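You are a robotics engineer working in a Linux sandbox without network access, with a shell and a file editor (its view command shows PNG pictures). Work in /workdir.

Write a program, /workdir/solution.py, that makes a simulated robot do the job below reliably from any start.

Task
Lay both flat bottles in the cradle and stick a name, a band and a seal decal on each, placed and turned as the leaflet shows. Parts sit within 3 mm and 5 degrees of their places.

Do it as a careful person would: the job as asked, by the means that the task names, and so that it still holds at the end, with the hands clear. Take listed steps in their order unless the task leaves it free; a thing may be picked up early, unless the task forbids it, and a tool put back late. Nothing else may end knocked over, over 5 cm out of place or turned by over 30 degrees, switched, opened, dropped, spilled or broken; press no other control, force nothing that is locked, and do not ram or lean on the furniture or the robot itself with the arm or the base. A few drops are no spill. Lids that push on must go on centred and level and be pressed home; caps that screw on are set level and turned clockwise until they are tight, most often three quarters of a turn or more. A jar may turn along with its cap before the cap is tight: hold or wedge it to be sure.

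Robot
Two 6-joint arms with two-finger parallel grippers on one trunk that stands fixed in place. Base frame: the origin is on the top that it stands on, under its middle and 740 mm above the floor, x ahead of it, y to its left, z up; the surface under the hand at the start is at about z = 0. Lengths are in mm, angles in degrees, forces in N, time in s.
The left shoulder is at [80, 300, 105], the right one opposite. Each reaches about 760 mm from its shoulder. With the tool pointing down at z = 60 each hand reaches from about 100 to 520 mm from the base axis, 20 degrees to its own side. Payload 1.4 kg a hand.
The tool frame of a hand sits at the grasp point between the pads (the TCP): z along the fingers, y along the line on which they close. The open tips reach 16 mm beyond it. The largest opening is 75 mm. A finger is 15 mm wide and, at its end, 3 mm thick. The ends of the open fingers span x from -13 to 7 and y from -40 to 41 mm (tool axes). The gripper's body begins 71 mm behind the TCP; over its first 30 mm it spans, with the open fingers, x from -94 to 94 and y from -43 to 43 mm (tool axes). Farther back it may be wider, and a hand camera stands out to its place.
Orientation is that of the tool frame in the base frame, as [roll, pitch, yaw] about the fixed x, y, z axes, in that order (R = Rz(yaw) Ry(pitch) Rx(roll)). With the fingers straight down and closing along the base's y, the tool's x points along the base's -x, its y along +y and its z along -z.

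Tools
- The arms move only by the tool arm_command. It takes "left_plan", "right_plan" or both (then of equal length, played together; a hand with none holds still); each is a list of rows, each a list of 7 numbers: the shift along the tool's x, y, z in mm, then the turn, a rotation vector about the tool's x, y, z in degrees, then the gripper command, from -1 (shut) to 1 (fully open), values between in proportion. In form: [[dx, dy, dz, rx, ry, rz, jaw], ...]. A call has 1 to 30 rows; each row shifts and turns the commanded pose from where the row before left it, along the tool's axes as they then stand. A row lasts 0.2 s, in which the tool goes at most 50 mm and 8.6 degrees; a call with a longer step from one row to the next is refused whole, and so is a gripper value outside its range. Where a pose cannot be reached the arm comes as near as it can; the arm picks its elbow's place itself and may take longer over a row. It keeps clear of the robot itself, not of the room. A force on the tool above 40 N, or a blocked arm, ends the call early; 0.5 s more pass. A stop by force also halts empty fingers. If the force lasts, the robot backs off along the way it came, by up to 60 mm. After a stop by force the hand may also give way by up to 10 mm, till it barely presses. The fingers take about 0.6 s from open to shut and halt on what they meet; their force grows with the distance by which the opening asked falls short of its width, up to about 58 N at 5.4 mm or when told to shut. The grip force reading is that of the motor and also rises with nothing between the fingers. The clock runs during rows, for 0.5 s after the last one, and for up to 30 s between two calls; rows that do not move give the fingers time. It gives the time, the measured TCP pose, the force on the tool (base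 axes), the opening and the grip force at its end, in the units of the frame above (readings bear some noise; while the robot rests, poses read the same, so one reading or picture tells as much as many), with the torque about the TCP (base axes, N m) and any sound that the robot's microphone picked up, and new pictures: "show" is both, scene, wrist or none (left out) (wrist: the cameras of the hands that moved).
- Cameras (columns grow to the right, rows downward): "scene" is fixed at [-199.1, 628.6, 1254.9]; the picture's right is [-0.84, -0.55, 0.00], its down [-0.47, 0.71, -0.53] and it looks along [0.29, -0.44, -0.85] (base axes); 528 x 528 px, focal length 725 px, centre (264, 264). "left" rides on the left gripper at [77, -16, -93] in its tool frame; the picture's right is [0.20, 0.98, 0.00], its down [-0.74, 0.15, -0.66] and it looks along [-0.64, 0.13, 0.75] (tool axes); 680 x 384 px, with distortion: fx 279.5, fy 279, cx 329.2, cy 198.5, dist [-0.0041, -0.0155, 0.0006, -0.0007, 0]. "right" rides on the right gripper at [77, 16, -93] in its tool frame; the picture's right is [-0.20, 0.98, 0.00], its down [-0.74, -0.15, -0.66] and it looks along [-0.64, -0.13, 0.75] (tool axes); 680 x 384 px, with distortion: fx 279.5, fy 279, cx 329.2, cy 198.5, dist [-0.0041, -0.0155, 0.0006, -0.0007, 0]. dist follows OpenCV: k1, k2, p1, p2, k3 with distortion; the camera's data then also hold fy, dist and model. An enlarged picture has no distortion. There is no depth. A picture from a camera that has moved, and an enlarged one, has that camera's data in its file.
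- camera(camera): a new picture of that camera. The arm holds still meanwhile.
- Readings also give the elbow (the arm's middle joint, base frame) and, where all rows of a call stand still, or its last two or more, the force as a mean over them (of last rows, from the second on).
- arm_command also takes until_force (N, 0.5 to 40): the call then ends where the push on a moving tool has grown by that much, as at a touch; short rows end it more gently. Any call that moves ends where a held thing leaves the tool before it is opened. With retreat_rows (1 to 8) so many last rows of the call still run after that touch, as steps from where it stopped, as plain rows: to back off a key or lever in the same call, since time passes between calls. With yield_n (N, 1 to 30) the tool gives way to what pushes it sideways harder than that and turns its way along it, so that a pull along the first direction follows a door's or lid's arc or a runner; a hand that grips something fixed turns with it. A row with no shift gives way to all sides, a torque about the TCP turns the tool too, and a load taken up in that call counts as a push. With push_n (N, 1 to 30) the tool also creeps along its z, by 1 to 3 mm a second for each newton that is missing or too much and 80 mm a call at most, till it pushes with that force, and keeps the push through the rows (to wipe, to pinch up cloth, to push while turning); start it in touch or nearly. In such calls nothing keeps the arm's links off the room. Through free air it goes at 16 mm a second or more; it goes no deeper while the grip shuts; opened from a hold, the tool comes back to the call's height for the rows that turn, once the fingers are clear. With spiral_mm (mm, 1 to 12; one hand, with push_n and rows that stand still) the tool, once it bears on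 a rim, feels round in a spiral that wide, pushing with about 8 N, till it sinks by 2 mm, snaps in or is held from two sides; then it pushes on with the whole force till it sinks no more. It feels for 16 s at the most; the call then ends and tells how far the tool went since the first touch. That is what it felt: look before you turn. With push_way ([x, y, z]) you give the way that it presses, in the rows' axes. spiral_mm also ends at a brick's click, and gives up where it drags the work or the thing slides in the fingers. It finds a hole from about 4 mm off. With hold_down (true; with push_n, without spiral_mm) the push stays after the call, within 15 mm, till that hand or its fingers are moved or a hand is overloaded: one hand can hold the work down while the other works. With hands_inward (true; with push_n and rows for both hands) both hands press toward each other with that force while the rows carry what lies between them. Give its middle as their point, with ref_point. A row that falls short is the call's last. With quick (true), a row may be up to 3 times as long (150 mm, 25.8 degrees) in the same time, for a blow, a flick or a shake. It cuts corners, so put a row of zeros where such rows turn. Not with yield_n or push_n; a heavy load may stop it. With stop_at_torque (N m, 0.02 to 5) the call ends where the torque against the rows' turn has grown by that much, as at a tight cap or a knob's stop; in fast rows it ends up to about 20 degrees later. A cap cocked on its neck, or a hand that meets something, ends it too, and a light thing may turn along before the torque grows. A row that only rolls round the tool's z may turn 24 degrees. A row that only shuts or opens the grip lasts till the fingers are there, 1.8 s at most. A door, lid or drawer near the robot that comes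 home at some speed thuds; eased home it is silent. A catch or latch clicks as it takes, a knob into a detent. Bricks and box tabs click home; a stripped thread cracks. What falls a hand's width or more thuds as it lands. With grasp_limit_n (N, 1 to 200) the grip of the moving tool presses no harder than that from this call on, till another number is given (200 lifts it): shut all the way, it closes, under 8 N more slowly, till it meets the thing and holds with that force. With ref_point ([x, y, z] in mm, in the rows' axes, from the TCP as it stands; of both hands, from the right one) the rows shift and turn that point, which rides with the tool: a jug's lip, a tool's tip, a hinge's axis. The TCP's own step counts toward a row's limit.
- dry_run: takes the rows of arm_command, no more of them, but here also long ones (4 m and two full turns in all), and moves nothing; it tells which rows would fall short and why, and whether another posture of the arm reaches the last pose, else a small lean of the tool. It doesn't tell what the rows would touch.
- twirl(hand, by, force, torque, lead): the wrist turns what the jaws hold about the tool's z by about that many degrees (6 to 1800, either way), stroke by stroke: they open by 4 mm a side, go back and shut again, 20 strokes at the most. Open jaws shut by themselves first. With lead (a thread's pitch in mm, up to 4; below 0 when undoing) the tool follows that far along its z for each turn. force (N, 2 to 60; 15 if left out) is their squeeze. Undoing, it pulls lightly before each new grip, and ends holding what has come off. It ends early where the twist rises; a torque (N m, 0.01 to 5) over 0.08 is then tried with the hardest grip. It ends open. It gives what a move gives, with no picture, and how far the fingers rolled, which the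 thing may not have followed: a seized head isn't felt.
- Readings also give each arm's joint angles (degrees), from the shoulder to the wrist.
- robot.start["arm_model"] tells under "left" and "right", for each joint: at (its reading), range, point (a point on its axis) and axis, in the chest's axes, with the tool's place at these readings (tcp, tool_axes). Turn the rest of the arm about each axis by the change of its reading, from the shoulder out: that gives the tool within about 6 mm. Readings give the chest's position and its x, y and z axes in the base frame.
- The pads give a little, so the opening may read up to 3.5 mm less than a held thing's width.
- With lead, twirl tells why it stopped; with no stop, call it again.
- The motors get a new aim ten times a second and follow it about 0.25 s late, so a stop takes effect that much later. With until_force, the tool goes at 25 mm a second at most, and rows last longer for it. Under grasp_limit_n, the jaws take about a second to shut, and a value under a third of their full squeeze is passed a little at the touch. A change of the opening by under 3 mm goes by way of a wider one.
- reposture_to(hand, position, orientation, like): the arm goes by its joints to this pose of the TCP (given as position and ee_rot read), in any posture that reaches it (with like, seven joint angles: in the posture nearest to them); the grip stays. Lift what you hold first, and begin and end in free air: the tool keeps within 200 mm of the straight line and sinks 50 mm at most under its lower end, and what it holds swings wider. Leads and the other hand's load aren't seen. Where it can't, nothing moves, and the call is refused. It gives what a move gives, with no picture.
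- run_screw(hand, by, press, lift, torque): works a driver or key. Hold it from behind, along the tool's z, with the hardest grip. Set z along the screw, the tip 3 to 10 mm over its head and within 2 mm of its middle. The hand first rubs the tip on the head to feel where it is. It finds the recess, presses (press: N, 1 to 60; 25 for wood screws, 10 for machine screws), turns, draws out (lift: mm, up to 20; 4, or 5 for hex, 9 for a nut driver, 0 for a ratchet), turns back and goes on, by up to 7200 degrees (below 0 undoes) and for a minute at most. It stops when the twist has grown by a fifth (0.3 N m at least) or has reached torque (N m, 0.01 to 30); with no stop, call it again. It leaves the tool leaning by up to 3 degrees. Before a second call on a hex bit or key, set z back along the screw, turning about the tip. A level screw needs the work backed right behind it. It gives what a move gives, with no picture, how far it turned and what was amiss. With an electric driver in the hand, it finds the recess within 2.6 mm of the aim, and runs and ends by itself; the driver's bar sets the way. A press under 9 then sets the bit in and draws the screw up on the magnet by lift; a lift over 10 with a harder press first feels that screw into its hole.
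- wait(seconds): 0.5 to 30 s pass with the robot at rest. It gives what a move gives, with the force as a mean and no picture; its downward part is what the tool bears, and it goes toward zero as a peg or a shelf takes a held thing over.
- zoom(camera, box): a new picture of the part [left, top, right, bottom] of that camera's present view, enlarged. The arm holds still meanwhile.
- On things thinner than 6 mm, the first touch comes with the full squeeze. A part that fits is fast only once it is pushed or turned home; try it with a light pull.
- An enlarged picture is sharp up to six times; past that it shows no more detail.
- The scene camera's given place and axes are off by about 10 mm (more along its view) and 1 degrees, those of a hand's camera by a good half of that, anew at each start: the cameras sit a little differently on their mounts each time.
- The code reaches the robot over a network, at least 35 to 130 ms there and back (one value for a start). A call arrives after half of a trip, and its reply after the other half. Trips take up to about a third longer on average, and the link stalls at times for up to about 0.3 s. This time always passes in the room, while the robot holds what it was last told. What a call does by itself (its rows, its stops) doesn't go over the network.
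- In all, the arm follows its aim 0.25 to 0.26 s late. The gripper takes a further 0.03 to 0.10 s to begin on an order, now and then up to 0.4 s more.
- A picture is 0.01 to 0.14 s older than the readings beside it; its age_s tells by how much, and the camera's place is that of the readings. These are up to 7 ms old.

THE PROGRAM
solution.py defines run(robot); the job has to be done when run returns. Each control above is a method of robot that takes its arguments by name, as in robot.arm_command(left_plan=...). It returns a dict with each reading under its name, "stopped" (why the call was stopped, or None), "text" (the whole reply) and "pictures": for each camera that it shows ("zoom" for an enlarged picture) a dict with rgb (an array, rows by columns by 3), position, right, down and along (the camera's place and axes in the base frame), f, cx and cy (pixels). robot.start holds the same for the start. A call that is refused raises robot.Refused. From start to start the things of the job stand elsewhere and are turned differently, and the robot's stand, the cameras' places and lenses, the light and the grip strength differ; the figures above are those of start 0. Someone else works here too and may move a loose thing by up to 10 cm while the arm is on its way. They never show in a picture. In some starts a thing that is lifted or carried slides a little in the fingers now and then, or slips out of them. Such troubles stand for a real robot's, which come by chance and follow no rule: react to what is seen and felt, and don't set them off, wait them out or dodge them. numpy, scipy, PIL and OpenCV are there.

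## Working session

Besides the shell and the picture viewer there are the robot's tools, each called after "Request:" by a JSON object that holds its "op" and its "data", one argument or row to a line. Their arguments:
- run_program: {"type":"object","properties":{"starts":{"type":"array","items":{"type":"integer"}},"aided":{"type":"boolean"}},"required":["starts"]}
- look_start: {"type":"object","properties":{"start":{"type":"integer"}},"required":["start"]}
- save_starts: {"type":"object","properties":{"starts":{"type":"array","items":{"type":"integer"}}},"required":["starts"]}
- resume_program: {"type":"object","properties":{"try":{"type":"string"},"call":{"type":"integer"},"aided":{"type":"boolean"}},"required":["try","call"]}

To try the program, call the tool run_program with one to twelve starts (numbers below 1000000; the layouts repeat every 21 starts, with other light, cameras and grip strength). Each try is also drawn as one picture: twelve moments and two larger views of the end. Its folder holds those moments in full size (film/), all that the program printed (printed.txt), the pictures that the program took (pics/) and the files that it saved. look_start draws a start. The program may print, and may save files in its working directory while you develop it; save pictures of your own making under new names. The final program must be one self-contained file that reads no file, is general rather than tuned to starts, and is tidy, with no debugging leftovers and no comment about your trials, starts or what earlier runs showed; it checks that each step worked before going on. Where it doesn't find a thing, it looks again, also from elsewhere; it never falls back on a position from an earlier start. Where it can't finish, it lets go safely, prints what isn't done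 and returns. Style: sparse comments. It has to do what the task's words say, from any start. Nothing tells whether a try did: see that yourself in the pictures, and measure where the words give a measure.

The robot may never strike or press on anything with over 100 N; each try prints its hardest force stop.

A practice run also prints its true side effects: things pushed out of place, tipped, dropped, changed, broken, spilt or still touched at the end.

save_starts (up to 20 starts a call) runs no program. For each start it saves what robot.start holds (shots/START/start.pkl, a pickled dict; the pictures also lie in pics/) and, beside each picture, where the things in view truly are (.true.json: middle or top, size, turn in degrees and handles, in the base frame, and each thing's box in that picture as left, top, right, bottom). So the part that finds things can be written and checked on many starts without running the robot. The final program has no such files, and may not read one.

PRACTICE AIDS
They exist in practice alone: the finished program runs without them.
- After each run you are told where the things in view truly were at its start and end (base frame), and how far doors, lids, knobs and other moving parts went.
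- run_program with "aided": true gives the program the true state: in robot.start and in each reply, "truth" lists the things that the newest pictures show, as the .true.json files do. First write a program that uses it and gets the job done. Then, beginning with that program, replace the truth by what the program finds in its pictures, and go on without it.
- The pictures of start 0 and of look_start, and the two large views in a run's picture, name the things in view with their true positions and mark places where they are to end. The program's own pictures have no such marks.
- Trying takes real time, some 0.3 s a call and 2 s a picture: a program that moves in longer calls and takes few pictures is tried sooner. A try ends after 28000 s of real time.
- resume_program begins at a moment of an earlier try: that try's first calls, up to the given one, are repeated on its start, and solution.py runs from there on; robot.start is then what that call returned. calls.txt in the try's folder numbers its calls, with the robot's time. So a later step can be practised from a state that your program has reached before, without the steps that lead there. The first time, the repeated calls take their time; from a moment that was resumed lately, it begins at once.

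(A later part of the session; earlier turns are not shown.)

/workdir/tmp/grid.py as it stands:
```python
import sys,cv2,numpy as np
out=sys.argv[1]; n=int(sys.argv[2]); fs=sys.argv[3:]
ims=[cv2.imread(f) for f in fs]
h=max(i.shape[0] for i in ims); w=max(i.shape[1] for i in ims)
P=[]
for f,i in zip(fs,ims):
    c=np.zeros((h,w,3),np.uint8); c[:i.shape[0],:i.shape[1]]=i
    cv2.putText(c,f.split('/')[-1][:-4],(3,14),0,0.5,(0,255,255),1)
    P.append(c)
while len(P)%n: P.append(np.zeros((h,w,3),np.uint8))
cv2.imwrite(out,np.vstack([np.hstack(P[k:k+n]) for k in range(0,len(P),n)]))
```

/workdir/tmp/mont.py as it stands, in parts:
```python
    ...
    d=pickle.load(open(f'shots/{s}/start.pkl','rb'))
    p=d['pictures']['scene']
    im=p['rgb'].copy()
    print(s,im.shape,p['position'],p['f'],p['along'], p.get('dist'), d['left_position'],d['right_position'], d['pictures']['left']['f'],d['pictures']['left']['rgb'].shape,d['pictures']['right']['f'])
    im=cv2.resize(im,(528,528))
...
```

View /workdir/tmp/a.png

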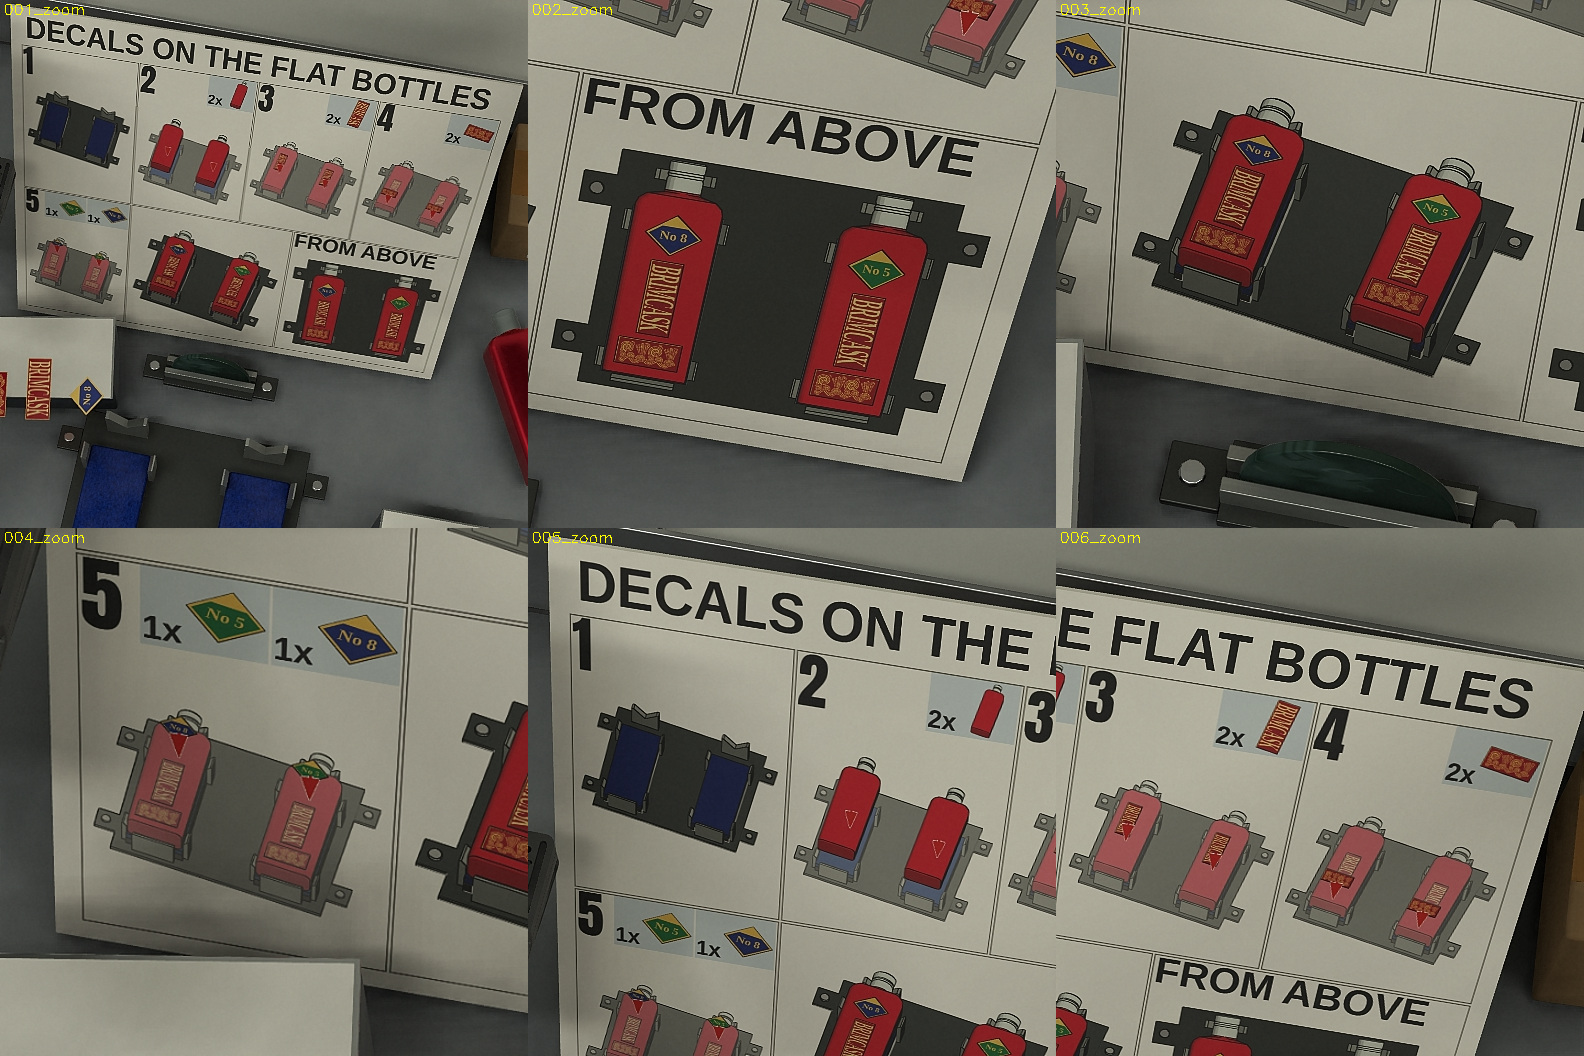

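View /workdir/tmp/b.png

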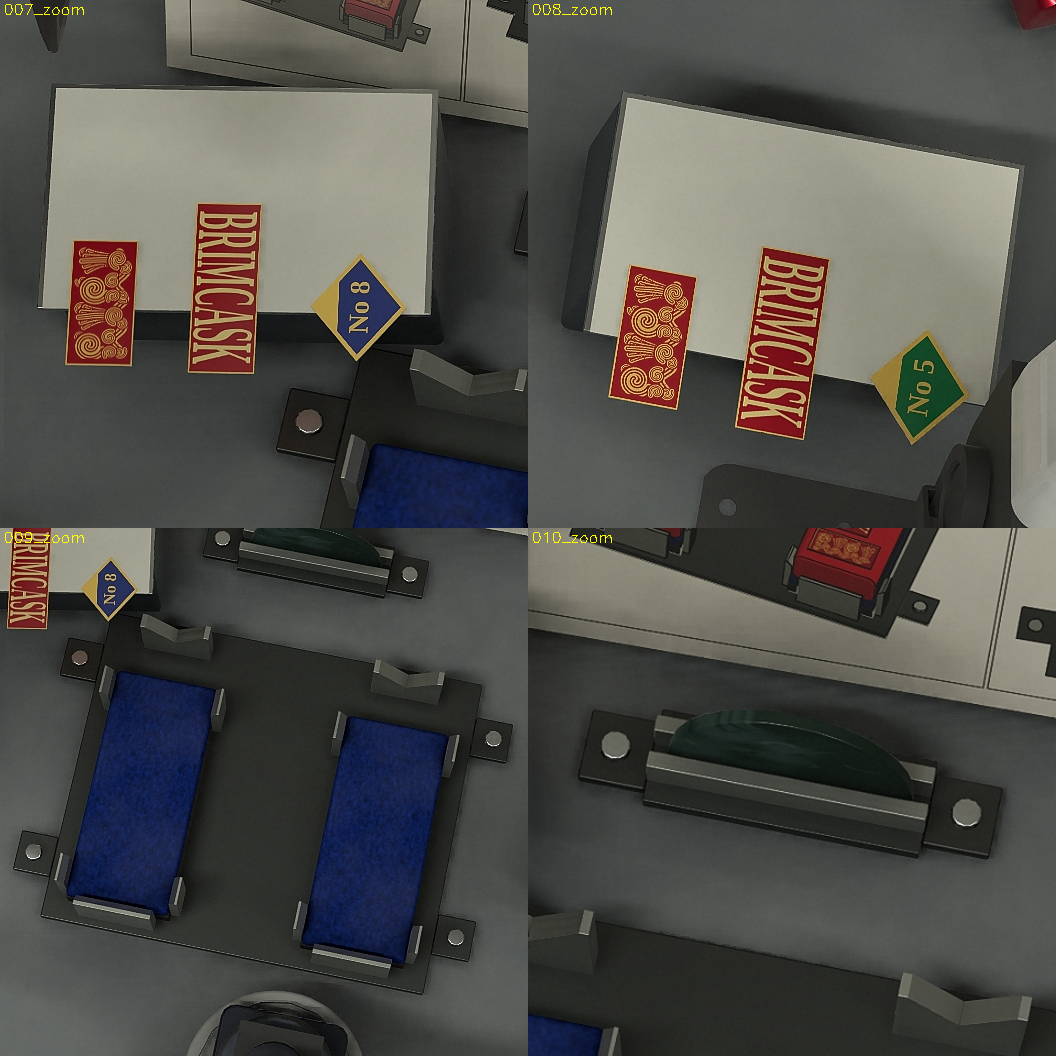

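View /workdir/runs/003_start8/film.png

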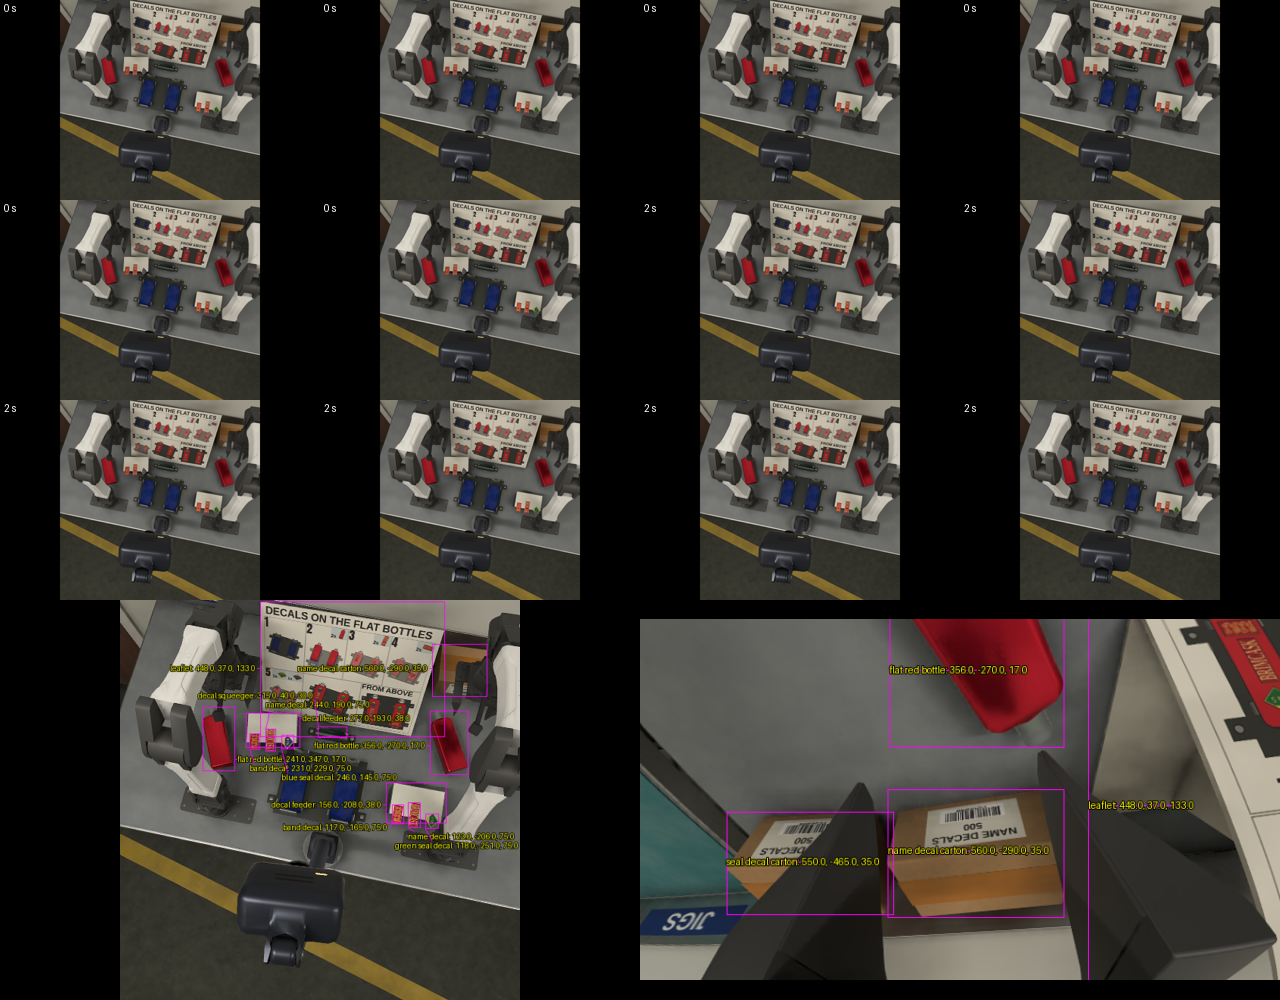

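```bash
cd /workdir; cat > tmp/km.py <<'E'
import pickle, numpy as np
from scipy.spatial.transform import Rotation as Ro
np.set_printoptions(precision=2,suppress=True,linewidth=150)
for s in [0,1,8,11,16]:
    d=pickle.load(open(f'shots/{s}/start.pkl','rb'))
    for h in ['left','right']:
        m=d['arm_model'][h]
        # undo to zero config
        P=np.array(m['point']);A=np.array(m['axis']);tcp=np.array(m['tcp']);T=np.array(m['tool_axes']).T
        q=np.array(m['at']); q0=np.array([0,0,0,0,0,90,0])
        for j in range(7):
            if j==2: continue
            R=Ro.from_rotvec(A[j]/np.linalg.norm(A[j])*np.radians(q0[j]-q[j])).as_matrix()
            P[j+1:]=(P[j+1:]-P[j])@R.T+P[j];A[j+1:]=A[j+1:]@R.T;tcp=R@(tcp-P[j])+P[j];T=R@T
        print(s,h,P.round(1).tolist(),tcp,d['chest position'])
        if s==0: print(A,T)
E
python3 tmp/km.py
cat > solution.py <<'E'
import numpy as np, cv2
def run(robot):
    def pr(n,r):
        print(n,r.get('t'),r['left_position'],r['left_ee_rot'],r['left_ft_force'],r['left_joint angles'],r['left_finger_gap'],r['stopped'])
    pr('s',robot.start)
    for i in range(3):
        r=robot.arm_command(left_plan=[[0,0,0,0,0,0,1]]); pr('zero',r)
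    print(r['text']); print(r.keys())
    r=robot.arm_command(left_plan=[[30,0,0,0,0,0,1]]*3); pr('x90',r)
    r=robot.wait(seconds=1); pr('w',r)
    for i in range(2):
        r=robot.arm_command(left_plan=[[0,0,0,0,0,0,1]]); pr('zero',r)
    for ax in range(3):
        for sg in (1,-1):
            for i in range(6):
                row=[0,0,0,0,0,0,1]; row[ax]=sg*1.0
                r=robot.arm_command(left_plan=[row]); pr(f'ax{ax} {sg}',r)
    r=robot.dry_run(left_plan=[[200,0,0,0,0,0,1],[0,0,0,0,0,90,1],[0,0,-400,0,0,0,1]]); print(r)
    r=robot.reposture_to(hand='left',position=[250,200,150],orientation=[180,0,180]); pr('rep',r); print(r['text'])
    for i in range(2):
        r=robot.arm_command(left_plan=[[0,0,0,0,0,0,1]]); pr('zero',r)
    for j in (0.5,0,-0.5,-0.8,-1):
        r=robot.arm_command(left_plan=[[0,0,0,0,0,0,j]],show='wrist'); pr('jaw',r)
    r=robot.camera(camera='left'); print(r)
    r=robot.zoom(camera='left',box=[250,100,420,270]); print(r)
    r=robot.zoom(camera='left',box=[0,0,680,384]); print(r['text'],r['pictures']['zoom']['rgb'].shape)
E
```

```text
0 left [[60.0, 300.0, -40.9], [80.0, 300.0, 0.0], [80.0, 300.0, 0.0], [80.0, 299.9, 264.0], [20.0, 300.0, 509.0], [-19.6, 300.0, 583.0], [20.0, 300.0, 618.3]] [ 63.93 299.94 749.3 ] [-0.1, -0.2, 105.0]
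[[ 0.  0. -1.]
 [ 0.  1.  0.]
 [ 0.  0.  0.]
 [ 0.  1.  0.]
 [ 0.  1.  0.]
 [-1.  0.  0.]
 [-0.  0. -1.]] [[ 1.  0.  0.]
 [ 0.  1. -0.]
 [ 0.  0.  1.]]
0 right [[60.0, -300.0, -40.9], [80.0, -300.0, 0.0], [80.0, -300.0, 0.0], [80.0, -300.0, 264.0], [19.9, -300.0, 509.0], [-19.6, -299.9, 583.0], [19.9, -300.0, 618.3]] [  63.88 -300.02  749.36] [-0.1, -0.2, 105.0]
[[ 0.  0.  1.]
 [ 0.  1.  0.]
 [ 0.  0.  0.]
 [ 0.  1.  0.]
 [ 0.  1.  0.]
 [ 1. -0.  0.]
 [-0. -0.  1.]] [[ 1.  0. -0.]
 [-0.  1. -0.]
 [ 0.  0.  1.]]
1 left [[60.0, 300.0, -40.9], [80.0, 300.0, -0.0], [80.0, 300.0, -0.0], [80.0, 300.0, 264.0], [20.0, 299.9, 509.0], [-19.5, 300.0, 583.0], [20.0, 300.0, 618.3]] [ 64.03 300.02 749.29] [0.1, 0.1, 105.0]
1 right [[60.0, -300.0, -40.9], [80.0, -299.9, 0.0], [80.0, -299.9, 0.0], [79.9, -299.9, 264.1], [19.9, -300.0, 509.1], [-19.5, -300.0, 583.2], [20.0, -300.0, 618.5]] [  64.03 -300.02  749.43] [0.1, 0.1, 105.0]
8 left [[60.0, 300.0, -40.9], [80.0, 300.0, -0.0], [80.0, 300.0, -0.0], [80.0, 300.0, 264.0], [19.8, 299.9, 509.0], [-19.6, 299.9, 583.1], [19.9, 300.0, 618.3]] [ 63.87 300.03 749.35] [-0.0, 0.2, 105.1]
8 right [[60.0, -300.0, -40.9], [80.0, -300.0, 0.0], [80.0, -300.0, 0.0], [80.0, -300.0, 264.1], [20.1, -300.0, 509.0], [-19.4, -300.0, 583.0], [20.1, -300.0, 618.4]] [  64.04 -299.94  749.33] [-0.0, 0.2, 105.1]
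11 left [[60.0, 300.0, -40.9], [80.0, 300.0, 0.0], [80.0, 300.0, 0.0], [80.0, 300.0, 264.1], [20.1, 300.0, 509.1], [-19.4, 300.0, 583.0], [20.2, 300.0, 618.3]] [ 64.12 300.03 749.29] [0.1, -0.3, 104.9]
11 right [[60.0, -300.0, -40.9], [80.0, -300.0, 0.0], [80.0, -300.0, 0.0], [80.0, -300.0, 264.0], [20.0, -300.0, 509.1], [-19.5, -300.0, 583.0], [20.0, -300.0, 618.4]] [  63.96 -300.02  749.42] [0.1, -0.3, 104.9]
16 left [[60.0, 300.0, -40.9], [80.0, 300.0, -0.0], [80.0, 300.0, -0.0], [80.0, 299.9, 264.1], [20.0, 300.0, 509.1], [-19.4, 300.0, 583.1], [20.1, 300.0, 618.4]] [ 64.06 300.   749.36] [-0.0, 0.1, 104.9]
16 right [[60.0, -300.0, -40.9], [80.0, -300.0, 0.0], [80.0, -300.0, 0.0], [80.0, -300.0, 264.0], [20.0, -300.0, 509.1], [-19.5, -300.1, 583.1], [20.0, -300.0, 618.4]] [  63.94 -300.    749.35] [-0.0, 0.1, 104.9]
```

Request:
{"op": "run_program", "data": {
  "starts": [3]
}}

```text
start 3: the program ran to its end; ended at 42 s after 55 calls; force stops 0; side effects: none; picture: runs/004_start3/film.png
truly, at the start (base frame, mm): flat red bottle middle [280.0, 294.0, 17.0], turned -98.0 degrees; band decal middle [129.0, 201.0, 75.0], turned 9.0 degrees; name decal middle [142.0, 161.0, 75.0], turned -81.0 degrees; blue seal decal middle [143.0, 116.0, 75.0], turned 9.0 degrees; flat red bottle middle [299.0, -386.0, 17.0], turned -103.0 degrees; band decal middle [274.0, -153.0, 75.0], turned -24.0 degrees; name decal middle [263.0, -193.0, 75.0], turned -114.0 degrees; green seal decal middle [239.0, -231.0, 75.0], turned -24.0 degrees; decal feeder middle [291.0, -209.0, 38.0], turned -114.0 degrees; name decal carton middle [560.0, -390.0, 35.0], turned -87.0 degrees; decal feeder middle [174.0, 163.0, 38.0], turned -81.0 degrees; decal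 squeegee middle [315.0, -60.0, 30.0], turned -90.0 degrees; leaflet middle [502.0, -46.0, 133.0], turned -86.0 degrees; seal decal carton middle [550.0, -565.0, 35.0], turned -95.0 degrees
truly, at the end (base frame, mm): flat red bottle middle [280.0, 294.0, 17.0], turned -98.0 degrees; band decal middle [129.0, 201.0, 75.0], turned 9.0 degrees; name decal middle [142.0, 161.0, 75.0], turned -81.0 degrees; blue seal decal middle [143.0, 116.0, 75.0], turned 9.0 degrees; flat red bottle middle [299.0, -386.0, 17.0], turned -103.0 degrees; band decal middle [274.0, -153.0, 75.0], turned -24.0 degrees; name decal middle [263.0, -193.0, 75.0], turned -114.0 degrees; green seal decal middle [239.0, -231.0, 75.0], turned -24.0 degrees; decal feeder middle [174.0, 163.0, 38.0], turned -81.0 degrees; decal feeder middle [291.0, -209.0, 38.0], turned -114.0 degrees; name decal carton middle [560.0, -390.0, 35.0], turned -87.0 degrees; decal squeegee middle [315.0, -60.0, 30.0], turned -90.0 degrees; leaflet middle [502.0, -46.0, 133.0], turned -86.0 degrees; seal decal carton middle [550.0, -565.0, 35.0], turned -95.0 degrees

        [ 35,  34,  31],
        [ 35,  35,  31],
        ...,
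        [102, 108, 106],
        [102, 108, 106],
        [100, 107, 105]],

       [[ 35,  34,  31],
        [ 35,  34,  30],
        [ 35,  35,  31],
        ...,
        [102, 107, 105],
        [102, 109, 106],
        [102, 109, 107]],

       [[ 35,  33,  30],
        [ 36,  34,  31],
        [ 36,  35,  31],
        ...,
        [101, 106, 104],
        [102, 107, 105],
        [103, 108, 107]],

       ...,

       [[181, 181, 165],
        [179, 179, 163],
        [168, 168, 152],
        ...,
        [ 66,  51,  39],
        [ 66,  50,  41],
        [ 69,  53,  43]],

       [[181, 181, 166],
        [178, 178, 162],
        [164, 164, 149],
        ...,
        [ 65,  50,  39],
        [ 65,  49,  39],
        [ 68,  51,  42]],

       [[179, 179, 163],
        [175, 175, 159],
        [161, 160, 145],
        ...,
        [ 66,  50,  40],
        [ 66,  50,  40],
        [ 67,  51,  42]]], shape=(384, 680, 3), dtype=uint8)}}}
{'stopped': None, 'text': '2.25 times; it has an f, cx and cy of its own', '2.25 times; it has an f, cx and cy of its own': '', 'pictures': {'zoom': {'position': array([175.7, 183.4, 241.3]), 'right': array([-0.2007,  0.9796, -0.0135]), 'down': array([0.7376, 0.1602, 0.656 ]), 'along': array([ 0.6448,  0.1216, -0.7546]), 'f': 630.1, 'cx': 326.7, 'cy': 223.1, 'age_s': 0.032, 'rgb': array([[[ 82,  86,  84],
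        [ 83,  87,  85],
        [ 85,  89,  86],
        ...,
        [121,  19,  27],
        [117,  15,  24],
        [118,  16,  25]],

       [[ 84,  88,  85],
        [ 85,  89,  86],
        [ 86,  90,  87],
        ...,
        [119,  18,  26],
        [118,  17,  25],
        [118,  17,  26]],

       [[ 86,  90,  87],
        [ 86,  91,  88],
        [ 85,  90,  88],
        ...,
        [118,  17,  25],
        [116,  16,  24],
        [117,  17,  26]],

       ...,

       [[153, 152, 139],
        [153, 153, 139],
        [154, 154, 140],
        ...,
        [100, 105, 102],
        [101, 106, 103],
        [101, 107, 103]],

       [[154, 153, 138],
        [154, 153, 138],
        [155, 155, 140],
        ...,
        [101, 107, 103],
        [100, 106, 102],
        [102, 108, 103]],

       [[155, 154, 139],
        [156, 155, 141],
        [156, 156, 142],
        ...,
        [101, 107, 103],
        [100, 106, 103],
        [101, 106, 103]]], shape=(385, 680, 3), dtype=uint8)}}}
0.87 times; it has an f, cx and cy of its own (385, 680, 3)
```

```bash
cd /workdir; head -85 runs/004_start3/printed.txt | cut -c1-700; ls runs/004_start3/pics/*.png;  python3 tmp/grid.py tmp/a.png 2 runs/004_start3/pics/00[1-9]*.png
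```

```text
s 0.0 [397.4, 294.0, 116.1] [-179.3, -0.6, -179.9] [-0.3, 0.2, 0.1] [0.6, 25.1, 0.0, 76.0, 79.5, 89.3, 0.7] 74.9 None
zero 0.8 [397.5, 293.7, 116.1] [-179.3, -0.6, 180.0] [-0.4, -0.5, -0.3] [0.6, 25.1, 0.0, 76.0, 79.5, 89.3, 0.7] 74.9 None
zero 1.6 [397.5, 293.7, 116.1] [-179.3, -0.6, 180.0] [-0.1, 0.2, -0.1] [0.6, 25.1, 0.0, 76.0, 79.5, 89.3, 0.7] 74.9 None
zero 2.3 [397.5, 293.7, 116.1] [-179.3, -0.6, 180.0] [-0.5, -0.1, -0.3] [0.6, 25.1, 0.0, 76.0, 79.5, 89.3, 0.7] 74.9 None
t: 2.3
left_position: [397.5, 293.7, 116.1]
left_ee_rot: [-179.3, -0.6, 180.0]
left_ft_force: [-0.5, -0.1, -0.3]
left_mean force: [-0.4, 0.01, 0.07]
left_moment: [0.01, 0.02, -0.03]
left_finger_gap: 74.9
left_gripper_force: 0.1
left_joint angles: [0.6, 25.1, 0.0, 76.0, 79.5, 89.3, 0.7]
left_elbow: [192.3, 299.1, 344.0]
right_position: [398.5, -294.8, 120.9]
right_ee_rot: [179.5, -1.1, 179.8]
right_ft_force: [-0.3, -0.3, 0.8]
right_mean force: [0.01, 0.04, 0.04]
right_moment: [0.01, -0.01, 0.03]
right_finger_gap: 74.9
right_gripper_force: 0.0
right_joint angles: [0.5, 26.0, 0.0, 73.7, 81.4, 89.5, 0.7]
right_elbow: [195.9, -298.9, 342.1]
left joints allow a turn about the tool's z of: [120.0, -120.0]
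chest position: [-0.2, 0.0, 105.0]
chest axes: [[1.0, 0.0, 0.0], [0.0, 1.0, 0.0], [0.0, 0.0, 1.0]]
dict_keys(['stopped', 'text', 't', 'left_position', 'left_ee_rot', 'left_ft_force', 'left_mean force', 'left_moment', 'left_finger_gap', 'left_gripper_force', 'left_joint angles', 'left_elbow', 'right_position', 'right_ee_rot', 'right_ft_force', 'right_mean force', 'right_moment', 'right_finger_gap', 'right_gripper_force', 'right_joint angles', 'right_elbow', "left joints allow a turn about the tool's z of", 'chest position', 'chest axes', 'pictures'])
x90 3.5 [306.6, 293.7, 116.8] [-179.3, -1.4, 179.9] [1.9, 0.3, 0.5] [0.8, 5.3, 0.0, 101.2, 74.8, 89.2, 0.7] 74.9 None
w 5.0 [306.2, 294.0, 116.6] [-179.3, -1.4, 179.9] [1.4, 0.0, 0.5] [0.7, 5.3, 0.0, 101.3, 74.9, 89.3, 0.7] 74.9 None
zero 5.8 [306.1, 294.0, 116.6] [-179.3, -1.4, 179.9] [1.8, 0.7, 0.4] [0.7, 5.2, 0.0, 101.3, 74.9, 89.3, 0.7] 74.9 None
zero 6.6 [306.1, 294.0, 116.6] [-179.3, -1.4, 179.9] [1.4, 0.2, -0.1] [0.7, 5.2, 0.0, 101.3, 74.9, 89.3, 0.7] 74.9 None
ax0 1 7.3 [305.9, 294.4, 116.6] [-179.3, -1.5, 179.9] [1.3, 0.3, 0.1] [0.7, 5.2, 0.0, 101.3, 74.9, 89.3, 0.7] 74.9 None
ax0 1 8.1 [304.7, 294.0, 116.3] [-179.3, -1.4, 179.9] [1.6, 0.2, 0.2] [0.8, 4.9, 0.0, 101.7, 74.8, 89.2, 0.7] 74.9 None
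ax0 1 8.8 [304.7, 294.3, 116.5] [-179.3, -1.3, 180.0] [1.8, 0.1, 0.7] [0.7, 4.9, 0.0, 101.7, 74.8, 89.3, 0.7] 74.9 None
ax0 1 9.6 [304.0, 293.9, 117.1] [-179.3, -1.3, 179.9] [1.1, -0.1, 0.8] [0.8, 4.7, 0.0, 101.8, 74.8, 89.2, 0.7] 74.9 None
ax0 1 10.4 [302.8, 294.3, 116.3] [-179.3, -1.4, 180.0] [2.4, -0.4, 0.9] [0.7, 4.4, 0.0, 102.2, 74.7, 89.3, 0.7] 74.9 None
ax0 1 11.1 [302.3, 293.9, 116.7] [-179.3, -1.3, 179.9] [1.7, 0.6, -0.4] [0.8, 4.2, 0.0, 102.3, 74.7, 89.2, 0.7] 74.9 None
ax0 -1 11.9 [302.3, 294.1, 116.7] [-179.3, -1.3, 179.9] [0.7, 0.1, 0.8] [0.7, 4.3, 0.0, 102.3, 74.7, 89.3, 0.7] 74.9 None
ax0 -1 12.7 [302.7, 294.1, 116.5] [-179.3, -1.2, 179.9] [0.3, 0.6, -0.3] [0.7, 4.3, 0.0, 102.3, 74.6, 89.3, 0.7] 74.9 None
ax0 -1 13.4 [302.7, 294.1, 116.5] [-179.3, -1.2, 179.9] [0.0, 0.3, 1.0] [0.7, 4.3, 0.0, 102.3, 74.6, 89.3, 0.7] 74.9 None
ax0 -1 14.2 [302.8, 294.0, 116.5] [-179.3, -1.2, 179.9] [-0.3, -0.6, 0.9] [0.8, 4.3, 0.0, 102.3, 74.6, 89.2, 0.7] 74.9 None
ax0 -1 14.9 [302.9, 294.2, 116.5] [-179.3, -1.2, -180.0] [-1.3, -0.7, 0.5] [0.7, 4.3, 0.0, 102.3, 74.6, 89.3, 0.7] 74.9 None
ax0 -1 15.7 [302.9, 294.2, 116.5] [-179.3, -1.2, -180.0] [-1.3, -0.7, -0.5] [0.7, 4.3, 0.0, 102.3, 74.6, 89.3, 0.7] 74.9 None
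ax1 1 16.4 [303.0, 294.7, 116.5] [-179.3, -1.2, -180.0] [-1.0, -0.7, -0.7] [0.6, 4.3, 0.0, 102.3, 74.6, 89.3, 0.7] 74.9 None
ax1 1 17.2 [303.0, 295.1, 116.4] [-179.3, -1.1, -179.9] [0.0, -0.4, -0.1] [0.5, 4.3, 0.0, 102.2, 74.6, 89.3, 0.6] 74.9 None
ax1 1 18.0 [303.0, 295.5, 116.5] [-179.3, -1.2, -179.9] [-0.7, -0.6, -1.5] [0.4, 4.3, 0.0, 102.2, 74.6, 89.3, 0.5] 74.9 None
ax1 1 18.7 [303.1, 296.0, 116.8] [-179.3, -1.1, -179.9] [-1.0, -0.3, 0.3] [0.4, 4.3, 0.0, 102.2, 74.6, 89.3, 0.5] 74.9 None
ax1 1 19.5 [303.3, 297.1, 116.8] [-179.3, -1.1, -179.8] [-1.1, -0.2, -0.7] [0.1, 4.3, 0.0, 102.2, 74.6, 89.3, 0.3] 74.9 None
ax1 1 20.2 [303.2, 297.8, 116.9] [-179.3, -1.1, -179.8] [-1.5, -0.9, -0.8] [0.0, 4.3, 0.0, 102.2, 74.6, 89.3, 0.2] 74.9 None
ax1 -1 21.0 [303.2, 296.9, 116.8] [-179.3, -1.1, -179.9] [-0.1, -0.8, -0.6] [0.1, 4.3, 0.0, 102.2, 74.6, 89.3, 0.3] 74.9 None
ax1 -1 21.8 [303.3, 297.4, 116.8] [-179.3, -1.1, -179.8] [-1.0, 0.5, 0.4] [0.0, 4.3, 0.0, 102.2, 74.6, 89.3, 0.3] 74.9 None
ax1 -1 22.6 [303.4, 296.8, 116.8] [-179.3, -1.1, -179.9] [-1.7, 0.1, -0.3] [0.2, 4.3, 0.0, 102.2, 74.6, 89.3, 0.3] 74.9 None
ax1 -1 23.3 [303.5, 296.4, 116.7] [-179.3, -1.1, -180.0] [-1.1, -0.4, -0.5] [0.3, 4.3, 0.0, 102.2, 74.6, 89.3, 0.3] 74.9 None
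ax1 -1 24.1 [303.6, 296.5, 116.7] [-179.3, -1.1, -180.0] [-1.1, 1.0, -0.1] [0.3, 4.4, 0.0, 102.1, 74.6, 89.3, 0.3] 74.9 None
ax1 -1 24.9 [303.9, 295.9, 116.6] [-179.3, -1.0, -180.0] [-0.5, 0.7, 0.9] [0.4, 4.4, 0.0, 102.1, 74.5, 89.3, 0.4] 74.9 None
ax2 1 25.6 [303.9, 295.9, 116.7] [-179.3, -1.0, -180.0] [-0.8, 0.3, -0.2] [0.4, 4.4, 0.0, 102.1, 74.5, 89.3, 0.4] 74.9 None
ax2 1 26.4 [304.8, 294.5, 116.8] [-179.3, -0.8, 179.9] [-0.2, -0.1, 0.2] [0.6, 4.4, 0.0, 102.2, 74.3, 89.2, 0.6] 74.9 None
ax2 1 27.1 [305.7, 294.6, 116.1] [-179.3, -0.6, 179.9] [-0.7, 0.3, 0.3] [0.6, 4.4, 0.0, 102.2, 74.0, 89.2, 0.6] 74.9 None
ax2 1 27.9 [306.0, 294.5, 116.1] [-179.3, -0.5, 179.9] [0.2, 0.6, 0.3] [0.7, 4.4, 0.0, 102.2, 74.0, 89.2, 0.6] 74.9 None
ax2 1 28.7 [306.0, 294.6, 115.0] [-179.3, -0.5, 179.9] [0.1, 0.3, 0.0] [0.6, 4.4, 0.0, 102.3, 73.7, 89.2, 0.6] 74.9 None
ax2 1 29.4 [306.8, 294.5, 114.6] [-179.3, -0.4, 179.9] [0.2, 0.0, 0.9] [0.6, 4.4, 0.0, 102.4, 73.5, 89.3, 0.6] 74.9 None
ax2 -1 30.2 [306.7, 294.6, 114.6] [-179.3, -0.4, 180.0] [-1.4, 0.2, 0.1] [0.6, 4.4, 0.0, 102.4, 73.5, 89.3, 0.6] 74.9 None
ax2 -1 30.9 [306.5, 295.1, 114.5] [-179.3, -0.5, -179.9] [-1.7, -0.1, -0.8] [0.5, 4.5, 0.0, 102.4, 73.6, 89.3, 0.6] 74.9 None
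ax2 -1 31.7 [306.3, 294.6, 114.9] [-179.3, -0.5, 179.9] [-0.8, 0.3, -1.3] [0.6, 4.4, 0.0, 102.4, 73.6, 89.3, 0.6] 74.9 None
ax2 -1 32.5 [306.4, 294.6, 114.9] [-179.3, -0.4, 179.9] [-0.5, -0.7, -0.1] [0.6, 4.4, 0.0, 102.4, 73.6, 89.3, 0.6] 74.9 None
ax2 -1 33.2 [306.1, 294.9, 115.0] [-179.3, -0.5, 180.0] [-0.9, 0.4, -0.4] [0.6, 4.4, 0.0, 102.4, 73.7, 89.3, 0.6] 74.9 None
ax2 -1 34.0 [306.7, 294.8, 115.3] [-179.3, -0.4, 180.0] [-1.7, 0.3, -0.9] [0.6, 4.4, 0.0, 102.2, 73.8, 89.3, 0.6] 74.9 None
{'stopped': None, 'text': "left hand would fall short: row 1, 2, 3 (row 1: the arm would meet the robot's body; short by 27.0 mm and 0.0 degrees; no clear posture reaches the last pose from here)", 'left hand would fall short': "row 1, 2, 3 (row 1: the arm would meet the robot's body; short by 27.0 mm and 0.0 degrees; no clear posture reaches the last pose from here)", 'pictures': {}}
rep 35.1 [254.1, 197.6, 149.7] [-178.9, 0.3, 179.9] [0.0, -0.2, 0.2] [22.8, -3.3, 0.0, 102.1, 80.5, 89.1, 22.7] 74.9 None
t: 35.1
left_position: [254.1, 197.6, 149.7]
left_ee_rot: [-178.9, 0.3, 179.9]
left_ft_force: [0.0, -0.2, 0.2]
left_moment: [-0.02, -0.04, -0.05]
left_finger_gap: 74.9
left_gripper_force: 0.1
left_joint angles: [22.8, -3.3, 0.0, 102.1, 80.5, 89.1, 22.7]
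left_elbow: [65.1, 298.0, 369.0]
right_position: [398.4, -295.0, 121.0]
right_ee_rot: [179.5, -1.1, 179.8]
right_ft_force: [0.3, -1.4, 0.9]
right_moment: [-0.03, -0.01, 0.0]
right_finger_gap: 74.9
right_gripper_force: 0.2
right_joint angles: [0.5, 25.9, 0.0, 73.7, 81.4, 89.5, 0.7]
runs/004_start3/pics/000_left.png
runs/004_start3/pics/000_right.png
runs/004_start3/pics/000_scene.png
runs/004_start3/pics/054_left.png
runs/004_start3/pics/056_left.png
runs/004_start3/pics/057_left.png
runs/004_start3/pics/058_left.png
runs/004_start3/pics/059_left.png
runs/004_start3/pics/060_left.png
runs/004_start3/pics/061_zoom.png
runs/004_start3/pics/062_zoom.png[ WARN:0@0.016] global loadsave.cpp:275 findDecoder imread_('runs/004_start3/pics/00[1-9]*.png'): can't open/read file: check file path/integrity
Traceback (most recent call last):
  File "/workdir/tmp/grid.py", line 4, in <module>
    h=max(i.shape[0] for i in ims); w=max(i.shape[1] for i in ims)
  File "/workdir/tmp/grid.py", line 4, in <genexpr>
    h=max(i.shape[0] for i in ims); w=max(i.shape[1] for i in ims)
          ^^^^^^^
AttributeError: 'NoneType' object has no attribute 'shape'
```

View /workdir/tmp/a.png

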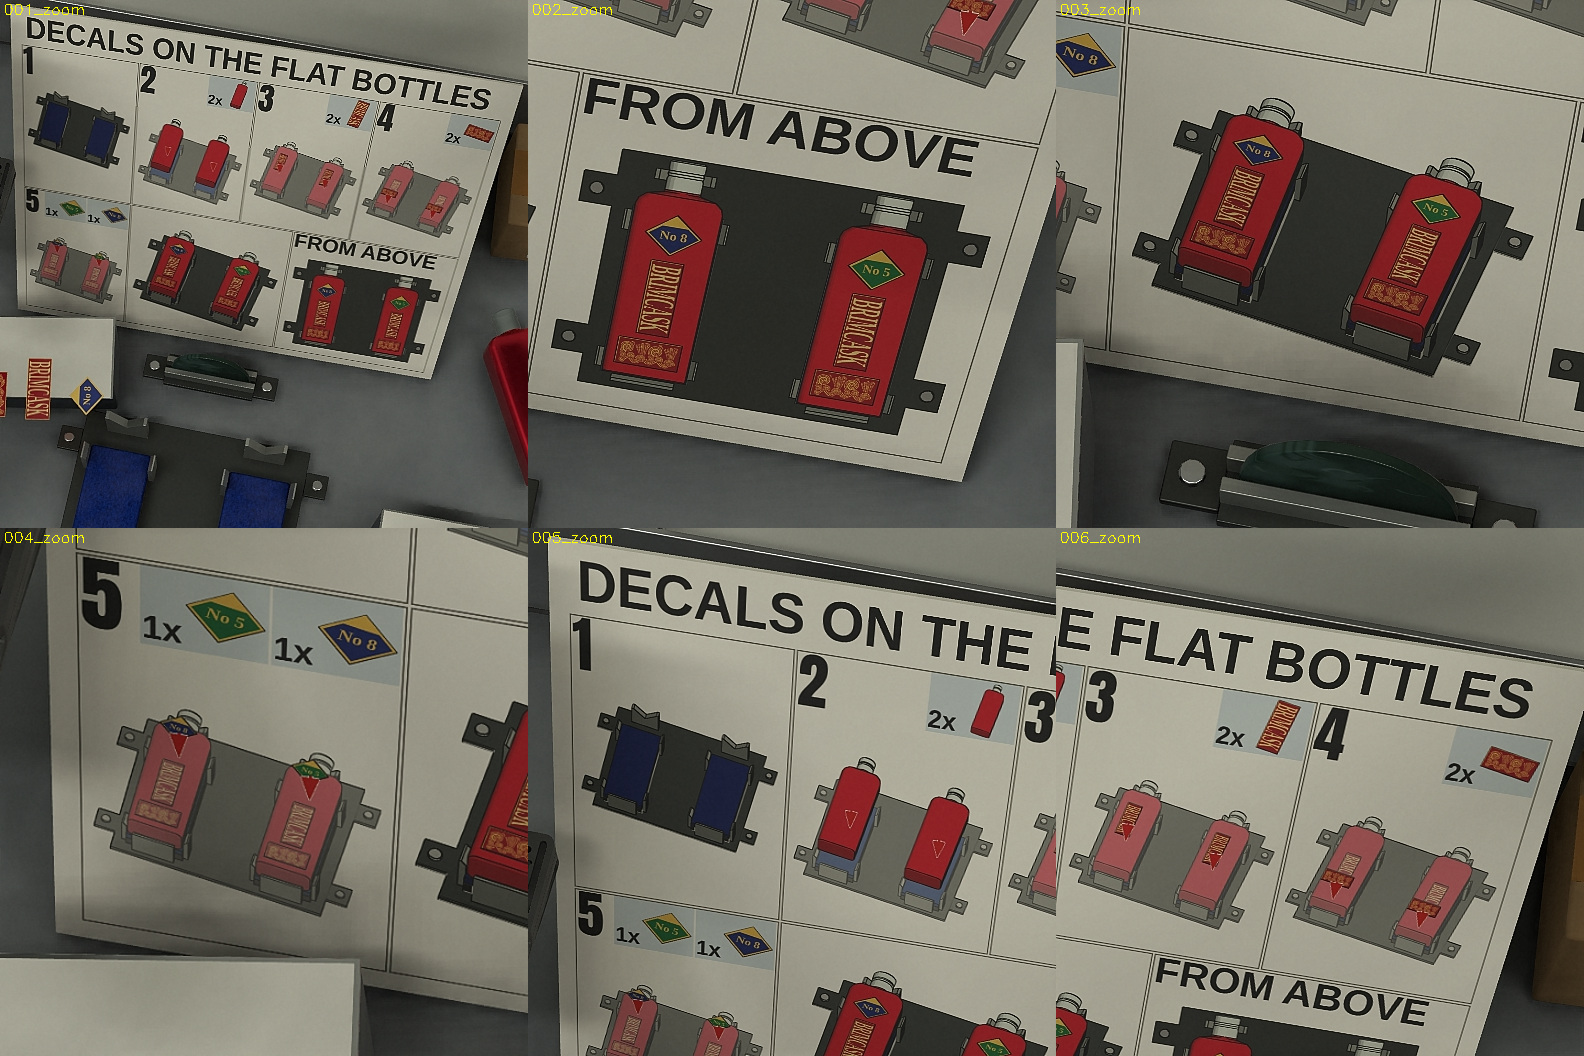

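```bash
cd /workdir; sed -n 86,100p runs/004_start3/printed.txt | cut -c1-300; python3 tmp/grid.py tmp/a.png 2 runs/004_start3/pics/05[4679]*.png runs/004_start3/pics/06[01]*.png
```

```text
right_elbow: [195.0, -299.0, 341.9]
chest position: [-0.2, 0.0, 105.0]
chest axes: [[1.0, 0.0, 0.0], [0.0, 1.0, 0.0], [0.0, 0.0, 1.0]]
zero 35.9 [254.2, 197.5, 149.6] [-178.9, 0.3, 179.9] [0.7, 0.2, 0.5] [22.7, -3.2, 0.0, 102.1, 80.4, 89.1, 22.6] 74.9 None
zero 36.7 [254.1, 197.5, 149.6] [-178.9, 0.3, 179.9] [1.4, -0.3, 0.7] [22.8, -3.3, 0.0, 102.1, 80.4, 89.1, 22.6] 74.9 None
jaw 37.6 [254.1, 197.7, 149.4] [-179.1, 0.4, 179.7] [0.6, -0.2, 0.6] [22.9, -3.3, 0.0, 102.1, 80.4, 89.4, 22.6] 56.0 None
jaw 38.4 [253.6, 198.0, 149.4] [-179.2, 0.3, 179.9] [0.6, -0.6, 0.7] [22.9, -3.2, 0.0, 102.1, 80.5, 89.4, 22.8] 38.1 None
jaw 39.4 [253.1, 197.9, 149.8] [-179.2, 0.2, 179.8] [0.2, 0.1, 0.6] [22.9, -3.2, 0.0, 102.1, 80.7, 89.4, 22.8] 18.9 None
jaw 40.4 [253.1, 198.3, 149.6] [-179.3, 0.3, 179.8] [1.3, -0.6, -0.1] [22.9, -3.3, 0.0, 102.2, 80.6, 89.5, 22.8] 8.0 None
jaw 41.3 [253.0, 198.3, 149.6] [-179.3, 0.2, 179.9] [1.2, -0.1, -0.8] [22.9, -3.3, 0.0, 102.2, 80.6, 89.4, 22.8] 0.0 None
{'stopped': None, 'text': 'taken', 'taken': '', 'pictures': {'left': {'position': array([175.7, 183.4, 241.3]), 'right': array([-0.2007,  0.9796, -0.0135]), 'down': array([0.7376, 0.1602, 0.656 ]), 'along': array([ 0.6448,  0.1216, -0.7546]), 'f': 279.5, 'cx': 329.2, 'cy': 198.5, 'fy': 279.0, 'dist'
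        [ 35,  34,  31],
        [ 35,  35,  31],
        ...,
        [102, 108, 106],
```

View /workdir/tmp/a.png

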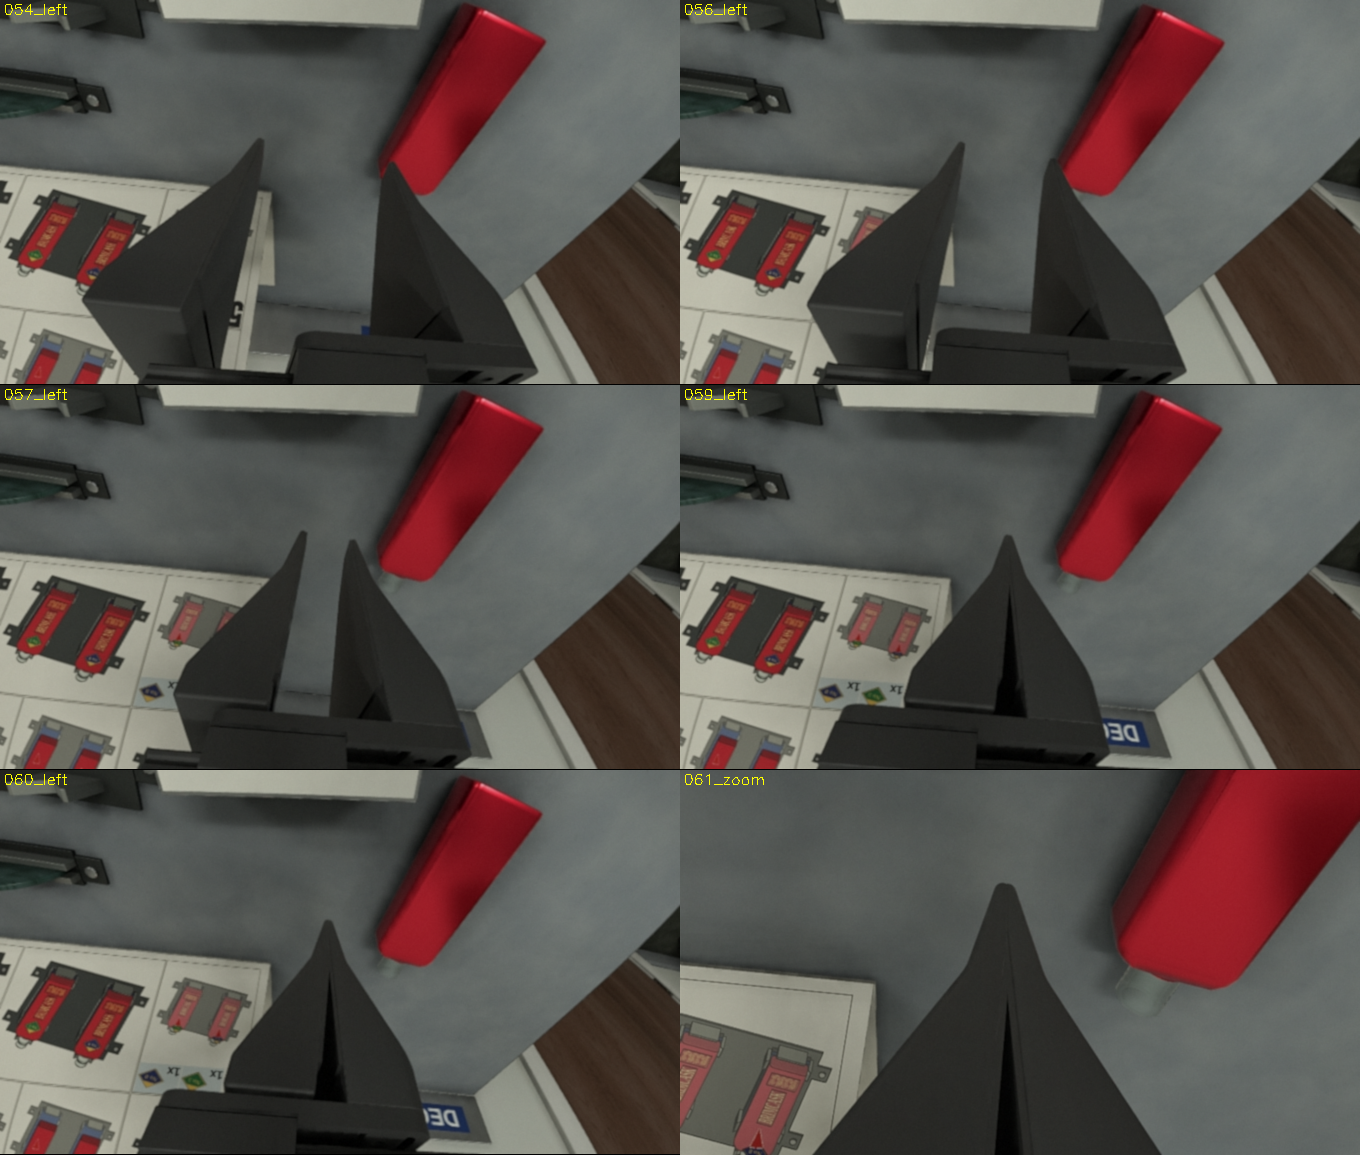

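```bash
cd /workdir; cat > tmp/geo.py <<'E'
import json,cv2,numpy as np
np.set_printoptions(precision=1,suppress=True,linewidth=150)
def cam(n): return json.load(open(f'runs/003_start8/pics/{n:03d}_zoom.json'))
def bp(c,u,v,z):
    d=np.array(c['along'])+np.array(c['right'])*(u-c['cx'])/c['f']+np.array(c['down'])*(v-c['cy'])/c['f']
    p=np.array(c['position']); return p+d*(z-p[2])/d[2]
c=cam(7)
for n,pts in dict(liner=[(56,88),(432,95),(425,315),(43,308)],band=[(74,240),(137,242),(131,366),(66,365)],name=[(197,204),(262,205),(254,374),(188,373)],seal=[(361,254),(405,308),(356,362),(311,307)]).items():
    P=np.array([bp(c,u,v,75.5) for u,v in pts]); print(n,P.tolist().__repr__()[:0],P[:,:2].round(1).tolist(),P.mean(0),np.linalg.norm(P-np.roll(P,1,0),axis=1))
c=cam(9)
for z in (10,20,30):
  for n,pts in dict(bedL=[(117,143),(223,162),(170,388),(67,368)],bedR=[(348,188),(455,207),(405,437),(302,416)]).items():
    P=np.array([bp(c,u,v,z) for u,v in pts]); print(n,P[:,:2].round(1).tolist(),P.mean(0),np.linalg.norm(P-np.roll(P,1,0),axis=1))
for n,pts in dict(bolts=[(79,129),(493,210),(456,409),(34,323)],sq=[(222,10),(410,46)]).items():
    P=np.array([bp(c,u,v,8) for u,v in pts]); print(n,P[:,:2].round(1).tolist(),P.mean(0),np.linalg.norm(P-np.roll(P,1,0),axis=1))
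im=cv2.imread('runs/003_start8/pics/002_zoom.png')
cv2.imwrite('tmp/a.png',cv2.resize(im,None,fx=2.5,fy=2.5,interpolation=cv2.INTER_CUBIC)[300:1150])
E
python3 tmp/geo.py
```

```text
liner  [[306.0, 253.4], [328.7, 127.3], [250.9, 113.1], [228.1, 239.2]] [278.5 183.3  75.5] [ 79.2 128.2  79.1 128.2]
band  [[253.7, 234.7], [257.2, 213.7], [214.0, 205.6], [210.1, 227.0]] [233.8 220.2  75.5] [44.3 21.3 44.  21.7]
name  [[274.5, 196.9], [278.4, 175.3], [219.3, 164.7], [215.3, 186.4]] [246.9 180.8  75.5] [60.1 22.  60.  22. ]
seal  [[267.9, 138.8], [252.0, 120.2], [230.2, 132.2], [246.2, 151.2]] [249.  135.6  75.5] [25.  24.4 25.  24.8]
bedL [[223.1, 130.5], [223.9, 66.9], [85.5, 69.5], [85.3, 130.0]] [154.5  99.2  10. ] [137.8  63.6 138.4  60.4]
bedR [[222.7, -8.2], [223.7, -71.7], [84.1, -67.6], [84.4, -7.7]] [153.7 -38.8  10. ] [138.3  63.6 139.7  59.9]
bedL [[220.1, 129.1], [220.9, 66.1], [83.8, 68.7], [83.6, 128.5]] [152.1  98.1  20. ] [136.5  63.  137.2  59.9]
bedR [[219.7, -8.3], [220.7, -71.2], [82.3, -67.2], [82.7, -7.9]] [151.3 -38.6  20. ] [137.   63.  138.4  59.3]
bedL [[217.0, 127.7], [217.9, 65.3], [82.0, 67.9], [81.8, 127.1]] [149.7  97.   30. ] [135.2  62.4 135.9  59.3]
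bedR [[216.7, -8.4], [217.6, -70.8], [80.6, -66.8], [80.9, -8.0]] [149.  -38.5  30. ] [135.8  62.4 137.1  58.8]
bolts [[227.7, 154.7], [226.9, -94.0], [106.1, -93.4], [107.8, 154.7]] [167.1  30.5   8. ] [119.9 248.6 120.8 248.2]
sq [[317.7, 86.8], [317.4, -27.9]] [317.5  29.4   8. ] [114.7 114.7]
```

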